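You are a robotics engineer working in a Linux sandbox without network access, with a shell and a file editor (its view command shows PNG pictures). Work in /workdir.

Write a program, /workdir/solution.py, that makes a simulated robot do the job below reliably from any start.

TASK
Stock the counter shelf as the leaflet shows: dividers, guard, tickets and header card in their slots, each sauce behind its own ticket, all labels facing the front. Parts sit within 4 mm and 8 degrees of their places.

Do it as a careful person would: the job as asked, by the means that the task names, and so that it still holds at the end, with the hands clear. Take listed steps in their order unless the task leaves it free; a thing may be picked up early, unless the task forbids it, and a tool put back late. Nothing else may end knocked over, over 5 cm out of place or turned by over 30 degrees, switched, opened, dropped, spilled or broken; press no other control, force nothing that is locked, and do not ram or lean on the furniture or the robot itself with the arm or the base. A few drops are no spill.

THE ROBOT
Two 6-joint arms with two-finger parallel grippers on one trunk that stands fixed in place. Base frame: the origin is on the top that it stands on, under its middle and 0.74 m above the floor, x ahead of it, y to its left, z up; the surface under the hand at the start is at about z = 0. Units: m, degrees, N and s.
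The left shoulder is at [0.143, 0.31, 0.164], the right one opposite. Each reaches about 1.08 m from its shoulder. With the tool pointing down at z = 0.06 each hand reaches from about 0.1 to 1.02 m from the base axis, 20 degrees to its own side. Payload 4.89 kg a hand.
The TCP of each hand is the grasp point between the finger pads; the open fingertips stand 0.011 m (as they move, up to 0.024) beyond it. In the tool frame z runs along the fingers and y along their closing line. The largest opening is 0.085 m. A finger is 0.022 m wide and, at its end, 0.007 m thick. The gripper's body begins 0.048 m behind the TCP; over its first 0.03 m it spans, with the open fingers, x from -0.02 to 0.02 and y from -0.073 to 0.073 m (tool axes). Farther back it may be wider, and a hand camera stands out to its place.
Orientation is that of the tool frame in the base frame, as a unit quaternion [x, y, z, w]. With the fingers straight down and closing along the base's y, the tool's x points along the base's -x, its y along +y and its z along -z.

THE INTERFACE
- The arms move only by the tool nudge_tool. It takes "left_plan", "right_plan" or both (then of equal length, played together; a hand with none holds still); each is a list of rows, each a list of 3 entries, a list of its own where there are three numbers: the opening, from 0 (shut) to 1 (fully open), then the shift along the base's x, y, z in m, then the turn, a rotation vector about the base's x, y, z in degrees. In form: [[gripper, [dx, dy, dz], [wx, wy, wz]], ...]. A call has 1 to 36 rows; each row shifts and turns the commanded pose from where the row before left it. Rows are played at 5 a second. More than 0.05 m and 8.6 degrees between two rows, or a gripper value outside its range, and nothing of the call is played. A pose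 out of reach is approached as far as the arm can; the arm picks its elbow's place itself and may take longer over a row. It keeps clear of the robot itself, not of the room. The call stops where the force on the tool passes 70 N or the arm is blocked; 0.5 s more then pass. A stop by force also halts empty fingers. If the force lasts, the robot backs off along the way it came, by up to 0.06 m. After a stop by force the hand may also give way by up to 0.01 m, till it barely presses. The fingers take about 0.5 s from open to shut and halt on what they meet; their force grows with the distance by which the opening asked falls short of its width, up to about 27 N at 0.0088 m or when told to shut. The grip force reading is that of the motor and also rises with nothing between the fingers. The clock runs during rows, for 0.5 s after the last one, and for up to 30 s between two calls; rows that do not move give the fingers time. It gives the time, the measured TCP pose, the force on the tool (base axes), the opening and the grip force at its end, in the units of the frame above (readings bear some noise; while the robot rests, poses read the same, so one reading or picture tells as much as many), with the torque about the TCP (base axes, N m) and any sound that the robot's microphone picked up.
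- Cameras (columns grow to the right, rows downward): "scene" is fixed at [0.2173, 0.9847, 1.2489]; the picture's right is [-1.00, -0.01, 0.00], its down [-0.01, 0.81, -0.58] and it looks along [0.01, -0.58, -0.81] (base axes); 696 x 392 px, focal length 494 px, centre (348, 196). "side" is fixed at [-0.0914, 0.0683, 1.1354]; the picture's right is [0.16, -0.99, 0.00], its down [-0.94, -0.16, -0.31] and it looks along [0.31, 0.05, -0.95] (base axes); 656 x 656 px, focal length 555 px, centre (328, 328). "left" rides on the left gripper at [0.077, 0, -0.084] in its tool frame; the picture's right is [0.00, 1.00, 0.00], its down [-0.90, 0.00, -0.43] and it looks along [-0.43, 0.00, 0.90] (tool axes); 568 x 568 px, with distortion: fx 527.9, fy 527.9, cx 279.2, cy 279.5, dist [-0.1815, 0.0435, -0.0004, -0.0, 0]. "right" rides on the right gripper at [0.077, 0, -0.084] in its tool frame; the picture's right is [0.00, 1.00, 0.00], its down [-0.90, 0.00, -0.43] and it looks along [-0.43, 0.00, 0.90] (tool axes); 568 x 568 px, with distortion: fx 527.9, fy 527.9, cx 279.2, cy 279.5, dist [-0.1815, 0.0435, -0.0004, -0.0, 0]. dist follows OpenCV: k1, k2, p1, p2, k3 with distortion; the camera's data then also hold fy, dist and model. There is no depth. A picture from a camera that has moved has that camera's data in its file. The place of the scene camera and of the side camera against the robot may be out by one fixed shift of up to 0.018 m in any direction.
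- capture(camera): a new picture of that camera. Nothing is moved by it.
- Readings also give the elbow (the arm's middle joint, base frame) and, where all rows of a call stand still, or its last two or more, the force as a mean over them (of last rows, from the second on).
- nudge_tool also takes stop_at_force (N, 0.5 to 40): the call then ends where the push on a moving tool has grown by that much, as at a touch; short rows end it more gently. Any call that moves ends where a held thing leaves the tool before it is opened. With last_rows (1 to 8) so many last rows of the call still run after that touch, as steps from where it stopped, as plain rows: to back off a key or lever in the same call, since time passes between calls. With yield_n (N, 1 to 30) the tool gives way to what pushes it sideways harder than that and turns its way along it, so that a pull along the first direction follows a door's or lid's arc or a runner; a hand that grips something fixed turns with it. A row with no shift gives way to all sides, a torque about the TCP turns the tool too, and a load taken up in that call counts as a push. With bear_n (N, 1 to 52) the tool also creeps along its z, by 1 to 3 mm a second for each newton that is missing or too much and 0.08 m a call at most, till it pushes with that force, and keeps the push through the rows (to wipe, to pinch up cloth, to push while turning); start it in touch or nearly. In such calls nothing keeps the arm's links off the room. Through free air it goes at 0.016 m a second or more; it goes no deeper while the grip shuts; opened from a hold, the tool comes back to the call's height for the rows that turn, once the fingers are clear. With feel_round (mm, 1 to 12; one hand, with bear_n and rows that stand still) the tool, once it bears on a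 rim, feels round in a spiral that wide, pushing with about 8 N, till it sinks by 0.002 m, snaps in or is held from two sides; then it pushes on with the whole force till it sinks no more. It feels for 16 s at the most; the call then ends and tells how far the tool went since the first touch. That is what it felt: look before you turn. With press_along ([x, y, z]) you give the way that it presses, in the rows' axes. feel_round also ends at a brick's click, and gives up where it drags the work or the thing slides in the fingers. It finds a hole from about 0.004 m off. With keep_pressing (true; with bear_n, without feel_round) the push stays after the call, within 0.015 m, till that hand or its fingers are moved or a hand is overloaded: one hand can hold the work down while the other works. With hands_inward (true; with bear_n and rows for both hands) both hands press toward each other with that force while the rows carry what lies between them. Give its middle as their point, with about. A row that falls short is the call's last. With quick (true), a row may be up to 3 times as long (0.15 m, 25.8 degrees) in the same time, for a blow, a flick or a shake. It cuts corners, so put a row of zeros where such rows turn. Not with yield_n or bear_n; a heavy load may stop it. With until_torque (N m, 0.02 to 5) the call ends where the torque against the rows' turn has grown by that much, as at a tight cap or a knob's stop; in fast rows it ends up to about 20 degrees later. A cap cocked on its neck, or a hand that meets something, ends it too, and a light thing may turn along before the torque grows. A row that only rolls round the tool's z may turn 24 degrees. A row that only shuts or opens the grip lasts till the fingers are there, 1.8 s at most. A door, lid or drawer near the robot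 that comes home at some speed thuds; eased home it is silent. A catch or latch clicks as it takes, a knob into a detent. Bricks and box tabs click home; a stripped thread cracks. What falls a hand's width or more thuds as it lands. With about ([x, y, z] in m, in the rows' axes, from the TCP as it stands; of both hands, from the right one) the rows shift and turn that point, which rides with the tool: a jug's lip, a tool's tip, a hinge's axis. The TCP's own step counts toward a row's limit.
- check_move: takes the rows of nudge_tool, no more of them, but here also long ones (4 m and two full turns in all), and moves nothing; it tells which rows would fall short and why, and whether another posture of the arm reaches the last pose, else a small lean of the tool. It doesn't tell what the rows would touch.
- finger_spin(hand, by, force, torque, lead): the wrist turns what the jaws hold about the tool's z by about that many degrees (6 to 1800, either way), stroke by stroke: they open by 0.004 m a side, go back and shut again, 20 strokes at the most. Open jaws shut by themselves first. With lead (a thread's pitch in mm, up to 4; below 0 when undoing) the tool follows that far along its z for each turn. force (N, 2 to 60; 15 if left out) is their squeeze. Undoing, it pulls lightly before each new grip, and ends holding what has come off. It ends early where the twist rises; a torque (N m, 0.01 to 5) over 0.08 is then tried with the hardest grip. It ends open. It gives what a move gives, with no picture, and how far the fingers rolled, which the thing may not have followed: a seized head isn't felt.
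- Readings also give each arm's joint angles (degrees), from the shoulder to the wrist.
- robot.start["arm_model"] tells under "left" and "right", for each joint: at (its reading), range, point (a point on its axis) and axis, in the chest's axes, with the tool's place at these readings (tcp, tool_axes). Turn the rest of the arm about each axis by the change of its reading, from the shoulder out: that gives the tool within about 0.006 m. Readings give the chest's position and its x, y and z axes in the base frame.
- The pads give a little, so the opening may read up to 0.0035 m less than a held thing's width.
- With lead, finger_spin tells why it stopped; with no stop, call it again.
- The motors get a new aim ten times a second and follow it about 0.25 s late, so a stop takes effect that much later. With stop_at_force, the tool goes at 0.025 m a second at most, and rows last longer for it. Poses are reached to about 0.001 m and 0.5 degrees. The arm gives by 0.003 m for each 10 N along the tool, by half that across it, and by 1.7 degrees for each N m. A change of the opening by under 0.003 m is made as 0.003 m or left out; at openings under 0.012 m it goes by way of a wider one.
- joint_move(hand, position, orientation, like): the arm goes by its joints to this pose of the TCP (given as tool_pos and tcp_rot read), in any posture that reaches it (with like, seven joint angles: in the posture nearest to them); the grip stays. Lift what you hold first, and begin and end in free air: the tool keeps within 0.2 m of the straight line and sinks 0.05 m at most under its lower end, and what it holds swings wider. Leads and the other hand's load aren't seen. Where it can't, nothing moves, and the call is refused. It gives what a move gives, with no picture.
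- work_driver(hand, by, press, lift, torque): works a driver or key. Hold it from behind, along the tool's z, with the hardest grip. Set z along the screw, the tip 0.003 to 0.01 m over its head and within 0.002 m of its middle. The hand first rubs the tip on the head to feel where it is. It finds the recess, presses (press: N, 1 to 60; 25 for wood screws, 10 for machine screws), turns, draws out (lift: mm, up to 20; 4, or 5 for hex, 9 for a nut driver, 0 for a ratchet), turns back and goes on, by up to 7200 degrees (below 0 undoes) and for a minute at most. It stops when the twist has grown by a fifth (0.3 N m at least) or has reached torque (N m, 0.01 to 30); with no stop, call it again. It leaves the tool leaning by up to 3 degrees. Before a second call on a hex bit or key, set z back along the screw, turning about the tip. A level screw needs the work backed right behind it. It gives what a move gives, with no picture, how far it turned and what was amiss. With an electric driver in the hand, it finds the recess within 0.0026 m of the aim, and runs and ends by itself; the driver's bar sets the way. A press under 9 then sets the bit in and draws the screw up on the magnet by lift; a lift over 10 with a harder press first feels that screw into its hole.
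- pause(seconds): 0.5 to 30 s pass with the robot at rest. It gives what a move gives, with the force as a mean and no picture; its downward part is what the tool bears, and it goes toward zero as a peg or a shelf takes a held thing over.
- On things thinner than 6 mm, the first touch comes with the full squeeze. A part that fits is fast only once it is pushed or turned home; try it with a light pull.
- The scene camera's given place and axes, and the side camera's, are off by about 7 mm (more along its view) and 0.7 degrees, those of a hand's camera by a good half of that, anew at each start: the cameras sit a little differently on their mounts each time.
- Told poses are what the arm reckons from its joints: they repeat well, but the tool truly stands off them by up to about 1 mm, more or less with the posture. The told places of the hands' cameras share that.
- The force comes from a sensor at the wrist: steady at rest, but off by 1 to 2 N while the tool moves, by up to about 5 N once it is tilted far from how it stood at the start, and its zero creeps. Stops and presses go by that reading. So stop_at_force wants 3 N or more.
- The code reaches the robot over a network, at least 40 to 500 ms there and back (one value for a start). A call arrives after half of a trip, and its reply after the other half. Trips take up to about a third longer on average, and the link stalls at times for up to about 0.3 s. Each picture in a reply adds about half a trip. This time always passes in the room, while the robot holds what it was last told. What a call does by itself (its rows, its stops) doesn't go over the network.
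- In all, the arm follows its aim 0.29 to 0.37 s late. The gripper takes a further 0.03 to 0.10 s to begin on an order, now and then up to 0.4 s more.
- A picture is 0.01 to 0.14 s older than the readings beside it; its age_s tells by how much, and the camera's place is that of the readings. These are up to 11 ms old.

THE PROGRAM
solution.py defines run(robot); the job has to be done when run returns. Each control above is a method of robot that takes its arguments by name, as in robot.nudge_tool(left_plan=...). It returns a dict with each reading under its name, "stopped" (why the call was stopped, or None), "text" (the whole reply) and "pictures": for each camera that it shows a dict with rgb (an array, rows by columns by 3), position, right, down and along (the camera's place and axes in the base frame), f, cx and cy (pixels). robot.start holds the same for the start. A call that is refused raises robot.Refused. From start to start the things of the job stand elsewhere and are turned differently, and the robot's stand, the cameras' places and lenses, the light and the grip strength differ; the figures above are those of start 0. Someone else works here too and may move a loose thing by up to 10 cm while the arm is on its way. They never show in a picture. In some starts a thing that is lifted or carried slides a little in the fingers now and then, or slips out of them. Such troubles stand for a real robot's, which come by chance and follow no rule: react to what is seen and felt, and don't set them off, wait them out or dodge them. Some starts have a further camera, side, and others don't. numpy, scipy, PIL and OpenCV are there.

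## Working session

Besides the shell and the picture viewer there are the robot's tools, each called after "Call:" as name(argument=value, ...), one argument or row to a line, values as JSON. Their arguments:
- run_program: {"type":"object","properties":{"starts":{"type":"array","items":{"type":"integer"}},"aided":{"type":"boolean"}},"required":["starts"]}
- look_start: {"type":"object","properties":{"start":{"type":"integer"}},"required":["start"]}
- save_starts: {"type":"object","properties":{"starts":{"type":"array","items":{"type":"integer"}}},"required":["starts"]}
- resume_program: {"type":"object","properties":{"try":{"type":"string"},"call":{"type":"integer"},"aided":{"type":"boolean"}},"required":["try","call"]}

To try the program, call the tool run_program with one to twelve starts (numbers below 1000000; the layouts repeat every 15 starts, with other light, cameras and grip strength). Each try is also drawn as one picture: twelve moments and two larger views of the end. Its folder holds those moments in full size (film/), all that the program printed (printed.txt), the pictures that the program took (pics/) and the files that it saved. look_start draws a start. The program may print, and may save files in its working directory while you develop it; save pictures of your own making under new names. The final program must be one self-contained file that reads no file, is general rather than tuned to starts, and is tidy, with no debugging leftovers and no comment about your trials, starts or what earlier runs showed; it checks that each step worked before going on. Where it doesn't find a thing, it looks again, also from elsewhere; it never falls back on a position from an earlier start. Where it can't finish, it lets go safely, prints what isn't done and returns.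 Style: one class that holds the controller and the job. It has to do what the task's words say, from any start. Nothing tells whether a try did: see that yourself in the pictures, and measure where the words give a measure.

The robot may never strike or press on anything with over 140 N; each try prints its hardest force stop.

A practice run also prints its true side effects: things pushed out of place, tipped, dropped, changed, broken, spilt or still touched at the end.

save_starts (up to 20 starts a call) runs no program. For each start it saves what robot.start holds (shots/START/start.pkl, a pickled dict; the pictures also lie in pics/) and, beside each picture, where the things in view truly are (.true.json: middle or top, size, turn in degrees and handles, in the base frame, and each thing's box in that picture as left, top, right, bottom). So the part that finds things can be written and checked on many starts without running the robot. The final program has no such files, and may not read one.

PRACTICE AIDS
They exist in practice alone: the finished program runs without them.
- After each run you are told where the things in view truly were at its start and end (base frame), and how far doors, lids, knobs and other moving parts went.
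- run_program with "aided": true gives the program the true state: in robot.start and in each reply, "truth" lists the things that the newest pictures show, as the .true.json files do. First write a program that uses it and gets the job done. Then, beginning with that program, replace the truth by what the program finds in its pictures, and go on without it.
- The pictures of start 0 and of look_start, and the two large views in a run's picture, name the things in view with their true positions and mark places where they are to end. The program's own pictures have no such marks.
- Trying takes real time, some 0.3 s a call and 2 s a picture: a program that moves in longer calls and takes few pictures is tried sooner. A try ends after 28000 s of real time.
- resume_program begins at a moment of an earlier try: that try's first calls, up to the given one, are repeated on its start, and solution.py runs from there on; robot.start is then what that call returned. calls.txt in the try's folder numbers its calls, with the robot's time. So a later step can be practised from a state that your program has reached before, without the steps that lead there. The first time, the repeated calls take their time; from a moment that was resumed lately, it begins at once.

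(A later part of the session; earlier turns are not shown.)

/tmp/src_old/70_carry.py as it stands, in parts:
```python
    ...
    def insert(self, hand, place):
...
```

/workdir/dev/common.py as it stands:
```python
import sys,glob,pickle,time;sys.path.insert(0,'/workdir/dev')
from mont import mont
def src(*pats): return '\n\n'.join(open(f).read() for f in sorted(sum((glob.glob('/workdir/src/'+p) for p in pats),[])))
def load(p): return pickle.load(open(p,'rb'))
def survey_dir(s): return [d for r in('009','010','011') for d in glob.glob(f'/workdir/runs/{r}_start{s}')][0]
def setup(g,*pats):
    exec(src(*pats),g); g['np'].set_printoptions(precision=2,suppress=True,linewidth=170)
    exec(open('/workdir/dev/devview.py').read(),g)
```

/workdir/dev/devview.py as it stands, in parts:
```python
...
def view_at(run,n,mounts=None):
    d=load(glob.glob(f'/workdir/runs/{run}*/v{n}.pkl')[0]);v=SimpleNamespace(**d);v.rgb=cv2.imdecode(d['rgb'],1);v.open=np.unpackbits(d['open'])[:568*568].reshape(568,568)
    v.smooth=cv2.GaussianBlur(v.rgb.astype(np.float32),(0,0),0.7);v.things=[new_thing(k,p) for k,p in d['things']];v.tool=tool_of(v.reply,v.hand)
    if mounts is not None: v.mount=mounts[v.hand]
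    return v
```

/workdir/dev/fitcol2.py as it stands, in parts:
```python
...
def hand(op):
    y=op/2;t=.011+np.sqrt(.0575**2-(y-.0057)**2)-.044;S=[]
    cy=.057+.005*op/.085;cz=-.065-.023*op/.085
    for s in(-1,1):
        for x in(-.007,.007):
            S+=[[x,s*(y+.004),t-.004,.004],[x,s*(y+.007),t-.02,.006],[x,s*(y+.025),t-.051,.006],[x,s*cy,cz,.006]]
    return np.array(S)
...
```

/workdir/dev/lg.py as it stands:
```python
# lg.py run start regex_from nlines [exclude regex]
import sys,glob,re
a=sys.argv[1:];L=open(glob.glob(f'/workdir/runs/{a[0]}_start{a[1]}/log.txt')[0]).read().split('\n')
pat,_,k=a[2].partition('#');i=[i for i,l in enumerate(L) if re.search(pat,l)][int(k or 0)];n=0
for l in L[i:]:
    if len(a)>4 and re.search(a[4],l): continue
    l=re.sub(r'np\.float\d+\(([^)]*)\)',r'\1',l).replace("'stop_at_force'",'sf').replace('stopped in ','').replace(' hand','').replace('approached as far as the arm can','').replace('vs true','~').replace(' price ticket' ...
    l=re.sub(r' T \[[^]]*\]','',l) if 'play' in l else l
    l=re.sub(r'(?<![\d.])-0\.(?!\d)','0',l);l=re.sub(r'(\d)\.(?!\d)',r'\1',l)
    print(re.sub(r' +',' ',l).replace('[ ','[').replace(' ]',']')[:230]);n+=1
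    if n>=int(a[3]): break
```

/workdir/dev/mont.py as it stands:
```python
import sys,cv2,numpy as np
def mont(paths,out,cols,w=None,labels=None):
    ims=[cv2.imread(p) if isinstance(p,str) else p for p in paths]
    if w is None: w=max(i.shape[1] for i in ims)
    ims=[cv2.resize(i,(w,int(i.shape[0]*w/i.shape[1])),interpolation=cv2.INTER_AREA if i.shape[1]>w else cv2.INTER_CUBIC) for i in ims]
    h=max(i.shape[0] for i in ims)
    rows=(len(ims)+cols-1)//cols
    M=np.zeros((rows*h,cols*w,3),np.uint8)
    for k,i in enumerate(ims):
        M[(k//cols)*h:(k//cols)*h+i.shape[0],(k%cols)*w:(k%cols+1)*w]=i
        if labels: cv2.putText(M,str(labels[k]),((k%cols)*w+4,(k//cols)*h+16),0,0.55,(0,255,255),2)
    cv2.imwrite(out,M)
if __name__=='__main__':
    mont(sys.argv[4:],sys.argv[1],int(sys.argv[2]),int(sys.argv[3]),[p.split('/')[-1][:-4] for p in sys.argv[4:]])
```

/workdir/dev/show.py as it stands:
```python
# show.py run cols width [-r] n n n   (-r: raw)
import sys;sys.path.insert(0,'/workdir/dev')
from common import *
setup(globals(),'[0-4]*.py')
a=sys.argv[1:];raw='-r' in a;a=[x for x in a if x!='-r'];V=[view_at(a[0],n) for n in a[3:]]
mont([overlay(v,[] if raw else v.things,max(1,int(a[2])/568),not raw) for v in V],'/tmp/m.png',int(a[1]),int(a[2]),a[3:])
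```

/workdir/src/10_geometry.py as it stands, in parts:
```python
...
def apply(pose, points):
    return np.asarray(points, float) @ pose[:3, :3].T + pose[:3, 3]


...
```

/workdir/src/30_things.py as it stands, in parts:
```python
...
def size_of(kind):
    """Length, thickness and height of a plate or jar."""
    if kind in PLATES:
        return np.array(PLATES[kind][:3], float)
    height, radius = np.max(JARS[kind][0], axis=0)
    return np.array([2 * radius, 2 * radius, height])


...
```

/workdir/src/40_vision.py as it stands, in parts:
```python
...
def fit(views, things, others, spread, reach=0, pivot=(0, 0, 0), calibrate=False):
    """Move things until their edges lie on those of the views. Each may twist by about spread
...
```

```bash
cd /workdir; python3 dev/lg.py 020 12 '> deliver#0' 12 'shelf ='; echo; python3 dev/lg.py 020 12 '> deliver#1' 10 'shelf ='; echo; python3 dev/lg.py 020 8 '> deliver#1' 12 'shelf =';  python3 dev/lg.py 020 8 '> deliver#2' 10 'shelf ='
```

```text
> deliver divider right tilt 0 at [0 0 46] t 176.1 call 84
 play r n1 t182 [403.8 -451.1 245] err [-0.5 0.4 0.3] [0.02 0.24 0.14] F [-0.1 0.1 0.3] op 13.9 
 play r n35 t192 [390.3 -412.8 114.5] err [-0.5 0.9 0.4] [-0.12 0.12 -0.05] F [0.4 -0.1 -0.1] op 13.9 
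pic 25 right t 192.0 call 89
< refit [v25] rack = 0.55 [321.7 -496.9 0 -14.7] 
< refit [v25] divider = 0.87 [390.3 -412.5 8.2 -14.9] ~ [-1.7 -1.5 0.2] yaw 0.1 tilt 0/0.1
 play r n5 t195 [390.4 -412.4 94.5] err [-0.9 0.3 0.4] [-0.08 -0.01 -0.01] F [0.6 0 0] op 13.9 {sf: 8} 
 play r n9 t198 [390.4 -412.4 54.5] err [-0.3 0.5 0.5] [-0.07 0.11 -0.01] F [0.5 -0.2 -0.1] op 13.9 {sf: 6} 
 play r n1 t200 [390.4 -412.4 54.5] err [-0.3 0.6 0.6] [0.04 0.09 -0.01] F [0.6 0.5 0.1] op 2.8 
 play r n5 t203 [390.4 -412.4 74.5] err [-1 0.8 1] [-0.07 0.11 -0.01] F [0.1 0 -0.8] op 2.8 {sf: 15} 
 play r n32 t211 [330.6 44.5 120.9] err [-0.9 0.4 0.1] [0.13 -0.08 -0.04] F [0 0.3 -0.3] op 2.8 
 play l n37 t221 [330.7 189.3 231.1] err [0.3 -0.9 0.1] [0.19 0.19 -0.03] F [1.3 0.5 -0.7] op 85.3 

> deliver divider right tilt 0 at [0 0 46] t 255.6 call 115
 play r n30 t264 [401.9 -369.4 114.5] err [0.1 -0.6 0.1] [-0.17 0 0.07] F [0.4 0.2 -0.2] op 13.9 
pic 29 right t 263.7 call 118
< refit [v29] rack = 0.36 [321.6 -499 0 -14.6] 
< refit [v29] divider = 0.51 [402 -368.3 8.1 -15] ~ [-2 -3.5 0.1] yaw 0.0 tilt 0/0.5
 play r n5 t267 [401.9 -368.7 94.4] err [0.3 -0.5 0.2] [0.06 -0.06 0.14] F [-0.1 0.3 0] op 13.9 {sf: 8} 
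 play r n9 t270 [401.9 -368.7 54.4] err [0.4 -0.7 0.6] [0.06 -0.06 0.14] F [0.2 -0.1 0] op 13.9 {sf: 6} 
 play r n1 t272 [401.9 -368.7 54.4] err [0.3 -0.7 0.5] [0.05 -0.17 -0.33] F [0.3 -0.5 -0.2] op 2.8 
 play r n5 t275 [401.9 -368.7 74.4] err [0.1 -0.7 0.9] [0.05 -0.17 -0.33] F [0.2 0.3 -0.8] op 2.8 {sf: 15} 
 play r n28 t282 [331.2 -31.5 120.8] err [-0.3 -0.2 0.7] [-0.21 -0.05 -0.16] F [0.3 0.2 -0.1] op 2.8 

> deliver divider right tilt 0 at [0 0 46] t 265.7 call 116
 play r n29 t273 [374 -341.1 114.5] err [0.4 -0.5 -0.4] [-0.26 -0.22 0.04] F [-0.4 0.3 0.1] op 13.9 
pic 29 right t 273.3 call 119
< refit [v29] rack = 0.44 [319.1 -485.7 0 -3.7] 
< refit [v29] divider = 0.86 [373.5 -342.3 8.1 -3.6] ~ [-1.5 -0.4 0.1] yaw 0.4 tilt 0/0.4
 play r n5 t276 [373.5 -342.6 94.5] err [0.7 -0.4 -0.4] [-0.15 -0.21 -0.39] F [-0.3 -0.2 0] op 13.9 {sf: 8} 
 play r n9 t279 [373.5 -342.6 54.5] err [0.2 0.1 0.6] [-0.15 -0.21 -0.27] F [-0.1 0.2 0.2] op 13.9 {sf: 6} 
 play r n1 t281 [373.5 -342.6 54.5] err [0.2 0 0.1] [-0.15 -0.21 -0.27] F [-0.1 0.5 0.8] op 2.8 
 play r n5 t284 [373.5 -342.6 74.5] err [0.3 0.2 -0.3] [-0.15 -0.21 -0.27] F [-0.3 0.2 -0.2] op 2.8 {sf: 15} 
 play r n27 t291 [330.5 -31.1 120.3] err [0.2 0.1 0.3] [-0.23 0.1 -0.21] F [0 0.2 -0.3] op 2.8 
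 play l n24 t298 [330.7 113.2 231.1] err [-0.3 0.1 1.1] [0.01 -0.02 0.39] F [-1.8 1 -0.1] op 85.3 
< face left [330.42 -31.18 89.15] 308.60 [89.87,-90.13] = True 
> deliver divider right tilt 0 at [0 0 46] t 326.6 call 142
 play r n26 t334 [376.7 -293.1 114.5] err [0.2 0 0.3] [0.19 0.11 -0.04] F [0 0.5 0.3] op 13.9 
pic 33 right t 333.6 call 145
< refit [v33] rack = 0.40 [319.6 -482 0 -3.7] 
< refit [v33] divider = 0.55 [377.4 -290.4 8.1 -3.7] ~ [-0.7 2.8 0.1] yaw 0.3 tilt 0/1.8
 play r n5 t337 [377.3 -291.9 94.5] err [-0.3 -0.3 0.2] [0.38 0.04 0.1] F [0.1 0.4 -0.1] op 13.9 {sf: 8} 
 play r n9 t340 [377.3 -291.9 54.5] err [-0.3 0.2 0.7] [0.38 0.04 0.1] F [0.1 0.2 0] op 13.9 {sf: 6} 
 play r n1 t342 [377.3 -291.9 54.5] err [-0.2 0.3 0.7] [0.38 -0.07 -0.02] F [0 1 0] op 2.8 
 play r n5 t344 [377.3 -291.9 74.5] err [-0.6 0.2 0.9] [0.38 0.04 -0.01] F [0.3 0.2 -0.8] op 2.8 {sf: 15} 
 play r n24 t351 [330 -107.1 120.9] err [-0.1 0 0.8] [0.45 0.04 -0.1] F [-0.2 0.2 0] op 2.8 
```

```bash
cd /workdir; cat > dev/grips.py <<'E'
import sys,re;sys.path.insert(0,'/workdir/dev')
from common import *
setup(globals(),'[0-4]*.py')
def cases():
  for d in sorted(glob.glob('/workdir/runs/019_start[03]')+glob.glob('/workdir/runs/020_*')):
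    run=d.split('/')[-1];L=open(d+'/log.txt').read()
    for m in re.finditer(r'refit \[v(\d+)\] rack = ([\d.]+).*\n< refit \[v\d+\] ([a-z ]+) = ([\d.]+) \[ *(\S+) +(\S+)',L):
        v=view_at(run+'/../'+run,int(m[1]));k=m[3].split()[-1];c=np.array([float(m[5]),float(m[6])])
        t=min((t for t in v.things if t.kind==k),key=lambda t:np.linalg.norm(t.pose[:2,3]-c))
        yield run,int(m[1]),v,t,float(m[2]),float(m[4]),c
def err(v,t,pose=None):
    pose=t.pose if pose is None else pose
    c=apply(pose,[0,0,size_of(t.kind)[2]/2]);L=[x for x in v.truth if t.kind in x['name']]
    if not L: return np.zeros(3)
    x=min(L,key=lambda x:np.linalg.norm(1000*np.array(x['centre'])-c));return (c-1000*np.array(x['centre']))@pose[:3,:3]
if __name__=='__main__':
  last=None
  for run,n,v,t,mr,mt,c in cases():
    p0=t.pose;old=p0.copy();old[:2,3]=c
    fit([v],[t],v.things,[1.5,1.5,.3,2,0,1],12);(cnt,m),=fit([v],[t],v.things,np.zeros(6),0)
    if run!=last: print('\n'+run,end=': ');last=run
    print(f'{t.kind[0]}{v.hand[0]} {err(v,t,p0)[1]:.1f}|{err(v,t,old)[1]:.1f}({mt:.1f})|{err(v,t)[1]:.1f}({m:.1f})',end='  ')
E
python3 dev/grips.py
```

```text
019_start0: dr 1.0|1.2(0.9)|1.4(0.9)  dr 0.4|1.5(0.9)|1.4(0.8)  dr 0.2|0.7(0.9)|0.6(0.8)  hr 1.0|1.5(1.0)|1.4(1.0)  gl 0.8|-0.9(0.7)|-0.9(0.7)  tr 0.1|-0.6(0.8)|-0.7(0.7)  tr -1.6|-0.9(0.9)|-0.9(0.9)  tr -1.9|-0.9(0.9)|-1.2(0.8)  tr -1.1|-0.8(0.9)|-0.8(1.0)  tr 0.1|-0.5(0.8)|-0.3(0.8)  
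019_start3: dr -1.0|-1.1(0.9)|-1.2(0.9)  dr -1.1|-1.2(0.9)|-1.3(0.9)  dr -0.1|-0.6(0.9)|-0.8(0.9)  hr -1.7|-0.9(1.0)|-1.1(1.0)  gr -1.0|-1.2(1.0)|-1.2(1.0)  tr 2.3|1.3(0.9)|1.3(1.0)  tr 1.1|0.9(1.0)|1.0(1.0)  tr 0.5|1.4(0.8)|1.3(1.0)  tr 1.4|1.5(0.9)|1.7(1.0)  
020_start0: dr 1.1|1.3(0.8)|1.4(0.9)  dr 0.9|1.0(0.8)|1.0(0.8)  dr 0.2|1.4(0.8)|1.3(0.8)  hr 0.7|0.8(1.0)|0.8(1.0)  gl 1.1|-1.0(1.0)|-0.7(1.0)  tr -1.1|-0.8(1.0)|-0.8(0.9)  tl -0.5|-0.3(0.9)|-0.3(0.9)  tr -0.9|-1.0(0.9)|-0.8(1.0)  tr 0.1|-0.5(0.8)|-0.6(0.9)  tr 0.5|-0.3(0.9)|-0.2(0.8)  
020_start1: dr 2.0|38.9(0.9)|1.9(0.8)  dr -2.4|76.6(0.9)|1.1(0.8)  dr 1.3|-111.2(0.9)|1.3(0.0)  hr 0.0|110.5(0.8)|1.4(0.7)  gr -1.3|111.7(1.0)|0.6(0.9)  tl -0.1|-5.7(0.6)|-0.3(1.0)  tl -1.5|-14.2(0.9)|0.4(1.0)  tl -0.8|-44.1(0.9)|-0.4(1.0)  tr -1.9|-51.4(0.9)|-0.2(0.9)  
020_start10: dr 1.1|1.0(0.7)|1.0(0.8)  dr -2.4|-1.8(0.5)|1.0(0.9)  dr -1.2|1.2(0.8)|1.0(0.9)  hr 0.0|2.1(1.0)|1.4(0.7)  gr -1.3|1.1(1.0)|0.6(0.9)  tl -0.1|-0.4(0.9)|-0.3(1.0)  tl -0.8|0.7(0.9)|0.8(1.0)  tl -0.8|-0.5(1.0)|-0.4(1.0)  tr -1.9|-0.2(0.9)|-0.2(0.9)  
020_start12: dr -2.2|-1.8(0.9)|-1.8(0.9)  dr -4.4|-4.0(0.5)|-1.2(0.7)  dr -0.9|-2.6(0.6)|-1.6(0.8)  hr -1.6|-0.0(1.0)|-0.6(1.0)  hr -2.2|-1.9(0.9)|-2.0(1.0)  gr -1.0|-1.1(1.0)|-1.1(1.0)  gr -1.8|-1.5(1.0)|-1.5(1.0)  tl -0.2|2.4(0.7)|2.0(0.7)  tr -2.2|-1.6(0.9)|-1.5(0.9)  tr -1.9|-1.3(0.8)|-1.3(0.7)  tr -0.9|-1.0(0.9)|-1.0(0.9)  
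020_start13: dr -0.1|0.0(1.0)|0.1(0.9)  dr -1.0|0.1(0.9)|0.0(0.9)  dr -0.0|0.1(0.9)|-0.0(0.9)  hr -0.6|-0.1(0.8)|-0.1(0.9)  gr -0.5|0.3(0.8)|0.4(0.8)  tl -0.5|2.4(0.9)|2.3(1.0)  tl 1.4|1.9(0.8)|1.9(0.9)  tl -0.7|1.4(0.9)|1.5(1.0)  
020_start14: dr 0.9|1.3(0.9)|1.3(0.9)  dr 0.4|0.1(0.9)|0.3(0.9)  dr -0.4|1.2(0.9)|1.1(0.9)  hr -0.0|0.5(0.8)|0.8(0.9)  gl -0.1|-0.4(0.8)|-0.3(0.8)  tl 3.3|2.9(0.8)|2.3(0.8)  tr 0.4|-0.6(1.0)|-0.6(1.0)  tl 0.7|2.3(0.9)|2.4(1.0)  tr 1.3|-1.2(0.9)|-1.1(1.0)  
020_start2: dr 0.5|0.4(0.9)|0.7(0.8)  dr 0.7|1.3(0.9)|1.3(0.9)  dr 1.6|1.0(0.9)|1.2(0.9)  hl 1.2|-2.3(1.0)|-1.7(1.0)  gl 1.1|-0.7(1.0)|-0.8(1.0)  tr 0.0|1.7(1.0)|1.4(1.0)  tl 0.8|-0.6(0.8)|-0.7(1.0)  
020_start4: dr 0.1|-0.2(1.0)|-0.3(1.0)  dr -0.7|-0.7(0.8)|-0.8(0.9)  dr 0.9|-0.6(1.0)|-0.6(1.0)  hr -0.4|-0.6(0.9)|-0.5(1.0)  gr -1.0|-0.7(0.8)|-0.7(0.8)  tl 0.1|-0.6(0.8)|-0.9(0.7)  
020_start5: dr 0.7|0.3(0.9)|0.2(0.9)  dr -0.0|0.4(1.0)|0.4(1.0)  dr -0.0|0.4(1.0)|0.3(1.0)  hr -0.5|0.8(0.9)|0.0(0.7)  gr 0.6|-0.3(1.0)|-0.3(1.0)  tr 1.2|1.5(1.0)|1.4(1.0)  tl 0.2|-0.6(0.9)|-0.4(0.9)  tl 1.0|-0.3(0.9)|-0.3(0.9)  
020_start6: dr -0.3|-0.4(0.8)|-0.1(0.8)  dr -1.1|-0.3(0.7)|-0.4(0.7)  dr -0.4|-0.7(0.8)|-0.6(0.8)  hr -1.7|-0.3(0.9)|-0.7(0.8)  gr -0.9|-0.2(0.8)|-0.3(0.7)  tl -1.1|1.1(1.0)|1.1(0.9)  tl -1.0|-0.2(0.7)|0.1(0.8)  tl -0.8|-0.2(0.9)|-0.2(1.0)  tl -2.3|0.2(0.8)|0.1(0.8)  
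020_start7: dr -1.0|-1.4(1.0)|-1.4(1.0)  dr 0.1|-0.8(0.8)|-1.0(0.9)  dr -0.4|-1.8(0.8)|-1.9(0.9)  hr -1.2|-3.2(0.9)|-1.6(1.0)  gr -3.3|-1.2(0.8)|-1.0(0.7)  tl 0.9|-0.5(0.9)|-0.3(0.8)  tl -0.2|-0.5(0.9)|-0.5(0.9)  tl -1.0|-1.5(0.9)|-1.3(0.8)  tr -1.8|0.3(0.8)|0.2(0.9)  
020_start8: dr -0.4|-0.3(0.8)|-0.5(0.9)  dr 0.8|-0.4(0.9)|-0.5(0.9)  dr 0.8|3.5(0.6)|-1.0(0.8)  hr 3.5|2.6(0.3)|1.3(0.4)  hr -0.2|-0.3(1.0)|-0.4(1.0)  gr -0.4|-0.5(0.9)|-0.6(0.9)  tl -1.2|0.3(0.9)|0.2(0.9)  tl 0.6|0.5(1.0)|0.6(1.0)  tl -0.2|0.5(0.9)|0.5(0.9)  tr 0.0|-1.5(0.8)|-1.2(0.8)  
```

```bash
cd /workdir; sed -i 's#d=load(glob.glob(f./workdir/runs/{run}\*/v{n}.pkl.)\[0\])#d=load(sorted(glob.glob(f"/workdir/runs/{run}*/v{n}.pkl"),key=len)[0])#' dev/devview.py; grep -n 'd=load(sorted' dev/devview.py | cut -c1-100; python3 dev/lg.py 020 8 '> deliver hot pot' 62 'pic|shelf =|^    |refit|read_label|sf: 4|force.: 4'; echo; grep -n '^!!\|^> deliver' runs/020_start8/log.txt | tail -8 | cut -c1-150
```

```text
23:    d=load(sorted(glob.glob(f"/workdir/runs/{run}*/v{n}.pkl"),key=len)[0]);v=SimpleNamespace(**d)
> deliver hot pot ticket left tilt 0 at [0 0 52] t 799.3 call 325
 play l n17 t804 [196.9 -291.3 120.3] err [-0.2 0 -0.3] [-0.08 0.21 0.23] F [-0.5 1 0.9] op 13.9 
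 play l n5 t807 [197.5 -291 100.3] err [-0.4 0.5 -0.2] [-0.07 0.36 -0.05] F [-0.7 0.8 0.5] op 13.9 {sf: 8} 
 play l n8 t810 [197.5 -291 60.3] err [-0.5 0.7 -0.2] [-0.06 0.52 -0.05] F [0 0.8 -0.3] op 13.9 {sf: 6} 
 play l n1 t812 [197.5 -291 60.3] err [-0.5 0.6 0.1] [0.33 0.1 -0.05] F [-0.6 0.8 0.4] op 1.5 
 play l n4 t814 [197.5 -291 80.3] err [-0.8 0.7 -0.1] [0.33 0.1 -0.05] F [-0.2 1.2 0.4] op 1.5 {sf: 15} 
 play l n23 t821 [234.5 -68.3 94.2] err [-0.8 1.1 0.5] [0.16 0.15 -0.19] F [-0.5 0.8 0.6] op 1.5 
 play r n33 t830 [126.1 -67.4 173.5] err [0.4 -0.3 -0.7] [-0.78 0.06 -0.07] F [0.8 -1.7 -0.7] op 85.3 
< face right [233.55 -67.66 57.3] 263.60 [-0.13] = True 
 finger -0.1
 reads hot pot
< sight left [232.6 -70 41.2 -90.6] ~ [-1.3 -1.1 -0.8] yaw -0.6 tilt 0/0.3 hot pot dip grasp [-3 0.9 53.5 -0.4 0 -179.7]
> seat_ticket left [234.5 -68.9 7.8 -90.1] t 829.5 call 338
 play l n6 t841 [235.5 -66.2 78.9] err [-0.8 1 0.1] [-0.16 0.06 0.13] F [-0.1 0.8 0.5] op 1.5 {sf: 3} 
 play l n7 t844 [238.7 -66.2 78.9] err [-1.6 0.9 0.4] [-0.16 0.06 0.13] F [-2.4 1 0.9] op 1.5 {sf: 3} 
 play l n1 t848 [236.9 -66.2 71.9] err [-0.8 0.8 0] [-0.16 0.06 0.13] F [-0.2 1.5 0.3] op 1.5 
 play l n12 t851 [236.9 -66.2 55.2] err [-0.8 0.7 5.3] [-0.16 0.06 0.13] F [-0.8 0.7 1.8] op 1.5 {sf: 8} row 12 (left): touch 
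< push_home = True height -0.8
< seat_ticket = True [-0.2 0.7 -0.8 0.1 -0.2 0]
 play l n1 t853 [236.1 -65.5 60.5] err [0 0 0] [0 0 0] F [-0.8 1 0.9] op 13.9 
 play l n7 t856 [236.1 -65.5 94.5] err [-0.3 0.2 -0.3] [0 0 0] F [-0.6 1.3 0.1] op 13.9 {sf: 8} 
< check_place hot pot ticket = True done True [-0.6 0 0.7 0 0 0] ~ [-1.5 -1.2 0.6] yaw -0.1 tilt 0/0.0 hot pot dip
 play r n31 t864 [-99 -290 687.8] err [0.4 0.2 -0.2] [0 -0.9 0.39] F [0.3 -0.4 -0.5] op 85.3 
 play l n15 t869 [236.1 -65.5 166.5] err [0 0.2 0.1] [0 0 0] F [-0.6 0.6 -0.6] op 13.9 {sf: 12} 
> deliver oyster ticket right tilt 0 at [0 0 52] t 868.9 call 354
 play l n34 t878 [-99 290 687.8] err [0.7 0.1 -0.3] [-0.01 -0.16 -0.07] F [-0.5 1 -0.5] op 13.9 
 play r n1 t880 [-99 -290 687.8] err [0.4 0.3 -0.3] [0 -0.9 0.39] F [0.4 -0.1 -0.2] op 13.9 
 play r n28 t887 [258.9 -295 120.5] err [0.6 0.3 -0.5] [-0.01 -0.75 0.43] F [0 0.1 0.7] op 13.9 
 play r n5 t890 [258.2 -294.4 100.5] err [0.4 0.2 -0.1] [-0.2 -0.81 0.21] F [0 0.3 0.3] op 13.9 {sf: 8} 
 play r n9 t893 [258.2 -294.4 60.5] err [0.5 0.1 0.2] [-0.2 -0.81 0.21] F [0.2 -0.3 0.4] op 13.9 {sf: 6} 
 play r n1 t895 [258.2 -294.4 60.5] err [0.5 0.1 0.2] [-0.2 -0.81 0.21] F [0.3 -0.2 0.2] op 1.5 
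 play r n5 t898 [258.2 -294.4 80.5] err [0.3 0.2 -0.3] [-0.2 -0.81 0.21] F [0.1 -0.1 -0.3] op 1.5 {sf: 15} 
 play r n24 t904 [234.3 -144.8 94.3] err [0.6 0.3 -0.6] [-0.18 -0.82 0.46] F [-0.1 -0.2 0] op 1.5 
 play l n1 t906 [-99 290 687.8] err [0.7 0 -0.3] [-0.01 -0.16 -0.07] F [-0.5 0.9 -0.2] op 85.3 
 play l n36 t916 [142.7 -90.8 172.4] err [-0.1 0 0.5] [0.09 -0.46 -0.16] F [-1 1.5 0.6] op 85.3 
< face left [235.64 -144.76 56.22] 263.60 [-0.13] = True 
 finger 1.05
 reads oyster
< sight right [234.5 -147.6 40.6 -89.8] ~ [-1.8 -0.4 -0.4] yaw 0.2 tilt 1/1.0 oyster sauce grasp [-2.5 1.2 53.1 -0.3 0 -179.9]
> seat_ticket right [234.3 -144.9 7.8 -90.1] t 916.5 call 372
 play r n5 t927 [234.2 -141.9 79.1] err [0.7 0 -0.5] [-0.36 -0.64 0.31] F [0 0.4 0.1] op 1.5 {sf: 3} 
 play r n7 t930 [237.4 -142 79.1] err [-1 0.2 -0.5] [-0.04 -0.8 0.15] F [-1.6 0 0] op 1.5 {sf: 3} row 7 (right): touch 
 play r n1 t934 [235.6 -141.8 71.6] err [0.5 -0.5 -0.3] [0 0 0] F [-1.3 0 0] op 1.5 
 play r n11 t937 [235.6 -141.8 55.2] err [0.4 -0.2 5.6] [0 0 0.16] F [-0.6 -0.3 1.1] op 1.5 {sf: 8} row 10 (right): touch 
< push_home = True height -0.1
< seat_ticket = True [-0.2 0.7 -0.1 0.3 -0.1 0.4]
 play r n1 t939 [236 -142 60.8] err [0 0 0] [0 0 0] F [-0.1 0.1 0.3] op 13.9 
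 play r n7 t942 [236 -142 94.8] err [-0.3 -0.3 0.2] [0 0 0] F [0 -0.4 -0.7] op 13.9 {sf: 8} 
< check_place oyster ticket = True done True [-0.6 0 0.7 -0.2 -0.3 0] ~ [-1.5 -0.1 0.5] yaw -0.1 tilt 0/0.4 oyster sauce
 play l n33 t951 [-99 290 687.8] err [0.2 0.3 0.1] [-0.18 -0.15 -0.14] F [-0.8 0.2 0.1] op 85.3 
 play r n15 t955 [236 -142 166.8] err [-0.2 0.1 0.5] [0 0 0] F [0.1 -0.1 -0.1] op 13.9 {sf: 12} 
> review_tray t 955.0 call 388
 play r n23 t961 [-99 -290 687.8] err [-0.2 -0.4 0.2] [0.09 -0.07 -0.18] F [0 0.1 -0.3] op 13.9 
 play l n29 t969 [351.4 387.3 251] err [-0.2 -0.2 -0.1] [-0.04 0.14 -0.2] F [-1.2 0 0.7] op 85.3 
< face left [301.53 332.38 40] 330 [-132.26] = True 
 play l n16 t974 [246.6 382.3 251] err [0 -0.1 -0.3] [-0.01 -0.1 -0.56] F [0.1 1.1 -0.3] op 85.3 
< face left [301.53 332.38 40] 330 [-42.26] = True 
 play l n26 t981 [251.6 277.5 251] err [0.2 0.2 -0.2] [0.35 -0.25 -0.3] F [0.3 1.3 -0.1] op 85.3 
< face left [301.53 332.38 40] 330 [47.74] = True 
 play l n18 t987 [356.4 282.5 251] err [0.4 -0.2 -0.4] [-0.06 0.26 -0.7] F [-0.5 0.4 0.3] op 85.3 
< face left [301.53 332.38 40] 330 [137.74] = True 
 play l n51 t1005 [323.3 426.9 207.9] err [0 0 0] [-0.27 -0.06 -0.25] F [-0.7 0.2 0.2] op 85.3 

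947:> deliver peanut right tilt 0 at [-0. -0. 82.] t 1593.5 call 650
991:> deliver peanut left tilt 0 at [ 0.  0. 82.] t 1673.1 call 682
1035:> deliver hot pot right tilt 0 at [ 0.  0. 98.] t 1751.2 call 713
1080:> deliver hot pot right tilt 0 at [-0.  0. 98.] t 1833.6 call 745
1089:!! deliver no way with the hot pot
1121:> deliver hot pot left tilt 0 at [-0.  0. 98.] t 1920.1 call 779
1166:> deliver hot pot right tilt 10 at [ 1. -1. 98.] t 2006.1 call 812
1211:> deliver hot pot left tilt 10 at [-1. -1. 98.] t 2078.8 call 843
```

```bash
cd /workdir; python3 dev/lg.py 020 14 '> deliver hot pot#1' 40 'pic|shelf =|^    |refit|read_label|sf: 4|force.: 4'
```

```text
> deliver hot pot left tilt 10 at [-1 -1 98] t 1093.1 call 479
 play l n1 t1095 [310.6 -44.3 220.7] err [-0.1 -0.1 0] [0 0 0] F [-0.5 0.1 -0.5] op 63.2 
 play l n27 t1102 [335.6 334.7 161.8] err [0.6 0.2 0.6] [-0.22 -0.06 -0.21] F [-0.3 -0.5 0.1] op 63.2 
 play l n5 t1104 [335.8 335.6 141.8] err [0.5 0.2 0.6] [-0.22 -0.06 -0.21] F [-0.6 -0.9 0.6] op 63.2 {sf: 8} 
 play l n9 t1107 [335.8 335.6 101.8] err [0 0.3 1] [-0.22 -0.06 -0.21] F [-0.9 -0.8 0.4] op 63.2 {sf: 6} 
 play l n1 t1109 [335.8 335.6 101.8] err [-0.1 0.3 1.3] [-0.1 -0.04 -0.2] F [-0.9 -0.6 0.4] op 49.6 
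 play l n5 t1112 [335.8 335.6 121.8] err [0.3 0.5 0.8] [-0.1 -0.04 -0.2] F [-1 -0.8 -1.8] op 49.6 {sf: 15} 
 play l n32 t1119 [364.8 33.1 211] err [0.3 0.1 0.7] [-0.4 -0.01 -0.12] F [-0.7 -0.4 -1.4] op 49.3 
 play r n26 t1126 [213.4 -9.1 279.5] err [-0.7 -0.8 0.9] [-0.4 0.47 -0.14] F [-1.6 -0.1 0.4] op 85.3 
< face right [366.61 31.67 127.62] 260.72 [-0.10] = True 
< sight left [364 32.9 109 -85.2] ~ [0 1.2 0] yaw 1.8 tilt 1/0.3 grasp [0.4 1 102.7 4.8 -9.3 54.6]
> seat_jar left [366.3 32.3 49.9 -90.1] t 1126.0 call 493
 play l n3 t1128 [367.3 31.8 210.6] err [-0.5 0.5 0.9] [-0.41 0.06 0.22] F [-0.9 0.1 -1.8] op 49.3 {sf: 5} 
 play l n14 t1140 [367.7 31.3 146.5] err [-0.1 0.3 6.9] [-0.1 0 0.02] F [0.1 0.1 -1.6] op 49.3 {sf: 3} row 12 (left): touch 
< push_home = True height 0.8
< seat_jar = True [0 -0.1 0.8 -0.2 0.2 0]
 play l n1 t1142 [367.6 31.6 153.4] err [0.1 0 0.2] [0 0 0] F [-0.4 0.3 0.1] op 62.9 
 play l n13 t1146 [367.6 31.6 215.4] err [-0.2 0.1 -0.1] [0 0 0] F [-0.6 -0.2 -0.3] op 62.9 {sf: 8} 
< check_place hot pot = True done True [-0.1 -1 0 0 0 -1.6] ~ [-0.8 0.3 -0.1] yaw 0.3 tilt 0/0.0
 play r n30 t1154 [-99 -290 687.8] err [-0.9 -0.7 0.9] [-0.28 -0.51 -0.02] F [-0.5 0.5 -0.1] op 85.3 
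 play l n10 t1157 [367.6 31.6 263.4] err [0 0 0.3] [0 0 0] F [-0.6 0.2 0] op 62.9 {sf: 12} 
> deliver hot pot left tilt 10 at [-1 -1 98] t 1157.1 call 507
 play l n37 t1167 [406.9 303.8 161.8] err [0.4 0.2 0.3] [0.21 -0.24 0.15] F [-0.3 0.4 0.8] op 62.6 
 play l n4 t1169 [406.8 304.1 141.8] err [0.8 -0.1 -0.1] [0.21 -0.24 0.15] F [-1 0.2 0.3] op 62.6 {sf: 8} 
 play l n8 t1172 [406.8 304.1 101.8] err [0.5 -0.2 -0.1] [0.21 -0.24 0.15] F [-0.1 0.1 0.7] op 62.6 {sf: 6} 
 play l n1 t1174 [406.8 304.1 101.8] err [0.4 -0.3 0.3] [0.21 -0.24 0.15] F [-0.6 0.2 0.6] op 49.6 
 play l n5 t1176 [406.8 304.1 121.8] err [0.3 0.2 0] [0.21 -0.24 0.15] F [-0.6 0.3 -2.2] op 49.6 {sf: 15} 
 play l n71 t1194 [307.2 32.9 210] err [0.2 0 0] [0.15 -0.1 -0.06] F [-0.2 0.2 -1.2] op 49.3 
 play r n29 t1201 [207.1 5.5 241.5] err [-0.8 -1.1 0.8] [-0.41 0.1 0.09] F [-1.3 0.1 0.1] op 85.3 
< face right [308.66 32.57 126.92] 260.72 [-0.10] = True 
< sight left [306.9 33.1 108.6 -82.9] ~ [-1.2 1 0.6] yaw 4.1 tilt 0/0.2 grasp [0 0.7 101.3 11.1 5.6 -126.7]
> seat_jar left [308.3 32.4 49.9 -90.1] t 1201.0 call 523
 play l n4 t1204 [309 32.3 209.2] err [-1 -2 -0.7] [0.1 -0.04 0.71] F [-0.2 0 -1.5] op 49.3 {sf: 5} 
< seat_jar = False [1.4 -1.3 22.7 0 0.1 0.7]
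 play l n8 t1210 [307.6 30.7 213.2] err [0.1 0 -0.3] [0 0 0] F [-0.5 0.7 -2.1] op 49.3 {sf: 15} 
< sight left [307.2 30 111.7 -92.6] ~ [-0.9 -0.1 0.7] yaw 0.4 tilt 0/0.1 grasp [-0.9 0.7 101.1 10.7 5.7 -123.5]
> seat_jar left [308.3 31.5 49.9 -90.1] t 1210.2 call 529
 play l n2 t1212 [309 32.3 209.1] err [-0.2 0.5 -0.4] [0.05 -0.18 0.04] F [-0.9 0.7 -1.7] op 49.3 {sf: 5} 
 play l n14 t1224 [309 32.1 145.1] err [0.4 0.3 7] [0.58 -0.25 0.18] F [-0.3 0.7 -1.6] op 49.3 {sf: 3} row 12 (left): touch 
< push_home = True height 1.0
```

```bash
cd /workdir; X='pic|shelf =|^    |refit|read_label|sf: 4|force.: 4'; sed -n '1080,1092p' runs/020_start8/log.txt | sed -E 's/ T \[[^]]*\]//' | cut -c1-330; grep -E '^> deliver|check_place' runs/020_start8/log.txt | tail -22 | cut -c1-140; echo; tail -32 runs/020_start14/log.txt | grep -vE "$X" | sed -E 's/ T \[[^]]*\]//' | cut -c1-200 | head -20; grep -n '^!!' -B4 runs/020_start14/log.txt | sed -E 's/ T \[[^]]*\]//' | cut -c1-260 | head -20
```

```text
> deliver hot pot right tilt 0 at [-0.  0. 98.] t 1833.6 call 745
 play r n40 t1845 [368.6 -67.6 207.8] err [-0.1  1.   1.4] [-0.24 -0.1   0.18] F [ 0.3 -0.3 -0.2] op 63.2   
pic 132 right t 1844.6 call 749
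< refit [v132] hot pot = 0.57 [367.6 -68.   49.8  42.1] vs true [-1.4 -1.  -0.2] yaw -3.9 tilt 0/0.0
 play r n5 t1848 [367.6 -68.  187.8] err [-0.   0.6  1.1] [-0.24 -0.1   0.18] F [ 0.4 -0.4 -0.3] op 63.2 {'stop_at_force': 8}  
 play r n9 t1851 [367.6 -68.  147.8] err [-0.   0.5  1.3] [-0.24 -0.1   0.18] F [ 0.1 -0.5 -0.4] op 63.2 {'stop_at_force': 6}  
 play r n1 t1853 [367.6 -68.  147.8] err [-0.   0.4  1.7] [-0.24 -0.21  0.18] F [ 0.2 -0.4 -0.2] op 49.6   
 play r n5 t1855 [367.6 -68.  167.8] err [-0.3  0.3  1.6] [-0.24 -0.1   0.18] F [-0.1 -0.5 -2.5] op 49.6 {'stop_at_force': 15}  
 play r n47 t1867 [366.3 -69.2 211.5] err [1.6 1.7 3.4] [ 0.01  0.33 -0.22] F [ 0.1 -0.4 -2. ] op 49.6   
!! deliver no way with the hot pot
> recover hot pot t 1867.1 call 756
> withdraw t 1867.1 call 756
> put_back right t 1867.1 call 756
> deliver sesame right tilt 0 at [ 0.  0. 82.] t 1280.9 call 526
< check_place sesame = True done True [-0.6  1.7  0.   0.  -0.   0.3] vs true [ 0.1 -0.6 -0.2] yaw 2.2 tilt 0/0.0
> deliver sesame left tilt 0 at [-0. -0. 82.] t 1363.8 call 558
< check_place sesame = True done True [-0.7  0.5  0.   0.  -0.   0.7] vs true [-0.1 -0.3 -0.2] yaw 2.6 tilt 0/0.0
> deliver peanut right tilt 0 at [ 0.  0. 82.] t 1439.2 call 588
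< check_place peanut = True done True [ 0.1  1.6  0.   0.  -0.   0.1] vs true [-0.9 -0.2 -0.2] yaw 2.0 tilt 0/0.0
> deliver peanut left tilt 0 at [-0. -0. 82.] t 1516.1 call 619
< check_place peanut = True done False [  -0.4   -0.9   -0.     0.     0.  -155.5] vs true [-0.3 -0.6 -0.2] yaw -154.6 tilt 0/0.0
> deliver peanut right tilt 0 at [-0. -0. 82.] t 1593.5 call 650
< check_place peanut = True done False [  0.5   0.7   0.   -0.   -0.  154. ] vs true [-0.8 -0.5 -0.2] yaw -0.1 tilt 0/0.0
> deliver peanut left tilt 0 at [ 0.  0. 82.] t 1673.1 call 682
< check_place peanut = True done True [-0.2  0.3  0.   0.  -0.  -0.9] vs true [-0.2 -0.8 -0.2] yaw -1.0 tilt 0/0.0
> deliver hot pot right tilt 0 at [ 0.  0. 98.] t 1751.2 call 713
< check_place hot pot = True done False [ -1.6   2.4   0.    0.   -0.  132.3] vs true [-0.4 -0.6 -0.2] yaw -3.9 tilt 0/0.0
> deliver hot pot right tilt 0 at [-0.  0. 98.] t 1833.6 call 745
< check_place hot pot = True done False [ -0.5   1.3   0.    0.   -0.  132.3] vs true [-0.5 -0.7 -0.2] yaw -4.9 tilt 0/0.0
> deliver hot pot left tilt 0 at [-0.  0. 98.] t 1920.1 call 779
< check_place hot pot = True done False [  0.5   2.5   0.    0.    0.  -59.7] vs true [ 0.7 -1.7 -0.2] yaw 1.2 tilt 0/0.0
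> deliver hot pot right tilt 10 at [ 1. -1. 98.] t 2006.1 call 812
< check_place hot pot = True done False [ 0.8  0.9  0.   0.  -0.  15. ] vs true [-0.9 -1.  -0.2] yaw 76.8 tilt 0/0.0
> deliver hot pot left tilt 10 at [-1. -1. 98.] t 2078.8 call 843
< check_place hot pot = True done False [  1.3  -1.1  -0.    0.    0.  -53.3] vs true [-1.9 -1.5 -0.2] yaw 24.5 tilt 0/0.0

< check_place hot pot = True done True [ 0.9  0.6  0.   0.  -0.  -2.3] vs true [-0.1  0.5 -0.1] yaw -1.4 tilt 0/0.0
 play r n31 t1238 [ -99.  -290.   687.8] err [-0.8 -1.6  0.4] [-0.29 -0.35  0.55] F [-0.5  0.5  0.3] op 85.3   
> deliver sesame right tilt 20 at [ 1. -3. 81.] t 1237.8 call 542
!! deliver the left arm cannot get out of the way
> recover sesame t 1237.8 call 542
> withdraw t 1237.8 call 542
!! withdraw the left arm cannot get out of the way
!! recover the left arm cannot get out of the way
> withdraw t 1237.8 call 542
!! withdraw the left arm cannot get out of the way
Traceback (most recent call last):
  File "solution.py", line 1765, in run
  File "solution.py", line 1685, in work
  File "solution.py", line 1740, in g
  File "solution.py", line 1634, in withdraw
  File "solution.py", line 1153, in park
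RuntimeError: the left arm cannot get out of the way
780-< read_label hot pot [v94,v95] = 11.45 [308.9  31.5  49.9 -92.4] vs true [-0.1  0.5 -0.1] yaw -1.4 tilt 0/0.0
781-< check_place hot pot = True done True [ 0.9  0.6  0.   0.  -0.  -2.3] vs true [-0.1  0.5 -0.1] yaw -1.4 tilt 0/0.0
782- play r n31 t1238 [ -99.  -290.   687.8] err [-0.8 -1.6  0.4] [-0.29 -0.35  0.55] F [-0.5  0.5  0.3] op 85.3   
783-> deliver sesame right tilt 20 at [ 1. -3. 81.] t 1237.8 call 542
784:!! deliver the left arm cannot get out of the way
785-> recover sesame t 1237.8 call 542
786-> withdraw t 1237.8 call 542
787:!! withdraw the left arm cannot get out of the way
788:!! recover the left arm cannot get out of the way
789-> withdraw t 1237.8 call 542
790:!! withdraw the left arm cannot get out of the way
```

```bash
cd /workdir; grep -E '^< read_label|^> deliver (pea|hot|ses|oys)[a-z ]*(left|right)' runs/020_start8/log.txt | grep -v ticket | sed -E 's/\[ *[0-9.-]+ +[0-9.-]+ +[0-9.-]+ +([0-9.-]+) *\] vs true \[[^]]*\]/\1/; s/tilt.*//' | cut -c1-120; grep -n -A8 '> deliver peanut left' runs/020_start8/log.txt | grep pic
```

```text
< read_label peanut [v69,v70,v71,v72] = 29.12 -121.6 yaw 0.4 
< read_label peanut [v69,v70,v71,v72] = 33.02 -166.9 yaw 0.1 
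< read_label sesame [v69,v70,v71,v72] = 13.03 -36.9 yaw 0.1 
< read_label sesame [v69,v70,v71,v72] = 20.81 -106.9 yaw 0.1 
< read_label hot pot [v69,v70,v71,v72] = 3.79 -73.5 yaw -1.5 
< read_label hot pot [v69,v70,v71,v72] = 0.98 82.4 yaw 94.4 
< read_label oyster [v69,v70,v71,v72] = 18.33 -143.1 yaw -1.1 
< read_label oyster [v69,v70,v71,v72] = 5.32 -47.4 yaw 94.6 
< read_label peanut [v69,v70,v71,v72,v73,v74,v75,v76] = 68.26 -122.5 yaw -0.5 
< read_label peanut [v69,v70,v71,v72,v73,v74,v75,v76] = 89.51 -166.7 yaw 0.3 
< read_label sesame [v69,v70,v71,v72,v73,v74,v75,v76] = 23.64 -37.6 yaw -0.6 
< read_label sesame [v69,v70,v71,v72,v73,v74,v75,v76] = 43.59 -107.7 yaw -0.7 
< read_label hot pot [v69,v70,v71,v72,v73,v74,v75,v76] = 18.77 -72.9 yaw -0.9 
< read_label hot pot [v69,v70,v71,v72,v73,v74,v75,v76] = 8.95 -11. yaw 1.0 
< read_label oyster [v69,v70,v71,v72,v73,v74,v75,v76] = 64.14 -142.1 yaw -0.1 
< read_label oyster [v69,v70,v71,v72,v73,v74,v75,v76] = 39.09 -47.7 yaw 94.3 
> deliver oyster left 
< read_label oyster [v78,v79] = 24.30 -89.9 yaw 1.1 
< read_label oyster [v80,v81] = 12.69 -90.3 yaw 0.7 
> deliver oyster left 
< read_label oyster [v83,v84] = 30.94 -88.3 yaw 2.7 
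< read_label oyster [v85,v86] = 21.14 -91. yaw 0.0 
> deliver hot pot left 
< read_label hot pot [v88,v89] = 19.32 -86.7 yaw 2.3 
< read_label hot pot [v90,v91] = 5.60 -167.9 yaw -75.9 
> deliver hot pot left 
< read_label hot pot [v93,v94] = 22.90 -90.7 yaw 0.3 
< read_label hot pot [v95,v96] = 0.12 -94.2 yaw -3.2 
> deliver sesame right 
< read_label sesame [v98,v99] = 13.18 -87.5 yaw 1.5 
< read_label sesame [v100,v101] = 14.57 -89.8 yaw 2.2 
> deliver sesame left 
< read_label sesame [v103,v104] = 14.79 -86.4 yaw 2.6 
< read_label sesame [v105,v106] = 7.25 -89.4 yaw 2.6 
> deliver peanut right 
< read_label peanut [v108,v109] = 8.76 -88.4 yaw 1.6 
< read_label peanut [v110,v111] = 2.24 114.3 yaw -153.7 
> deliver peanut left 
< read_label peanut [v113,v114] = 20.44 -89.5 yaw 1.5 
< read_label peanut [v115,v116] = 7.88 114.4 yaw -154.6 
> deliver peanut right 
< read_label peanut [v118,v119] = 68.61 65.6 yaw 1.6 
< read_label peanut [v120,v121] = 17.11 63.9 yaw -0.1 
> deliver peanut left 
< read_label peanut [v123,v124] = 25.71 -89.5 yaw -0.5 
< read_label peanut [v125,v126] = 9.30 -91. yaw -1.0 
> deliver hot pot right 
< read_label hot pot [v128,v129] = 3.23 41.8 yaw -3.2 
< read_label hot pot [v130,v131] = 0.44 46.8 yaw 0.8 
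> deliver hot pot right 
< read_label hot pot [v133,v134,v135] = 0.24 125.8 yaw 78.8 
> deliver hot pot left 
< read_label hot pot [v137,v138] = 2.42 -144.3 yaw 1.7 
< read_label hot pot [v139,v140] = 1.22 -152.2 yaw -1.2 
> deliver hot pot right 
< read_label hot pot [v142,v143] = 3.36 -75.2 yaw 76.8 
< read_label hot pot [v144,v145] = 0.33 -74.5 yaw 77.5 
> deliver hot pot left 
< read_label hot pot [v147,v148] = 1.34 -143. yaw 24.0 
< read_label hot pot [v149,v150] = 0.05 58.2 yaw -133.8 
907-pic 112 left t 1534.0 call 625
995-pic 122 left t 1690.0 call 688
```

```bash
cd /workdir; python3 dev/show.py 020_start8 4 480 -r 88 89 90 91 113 114 115 116
```

```text
(no output)
```

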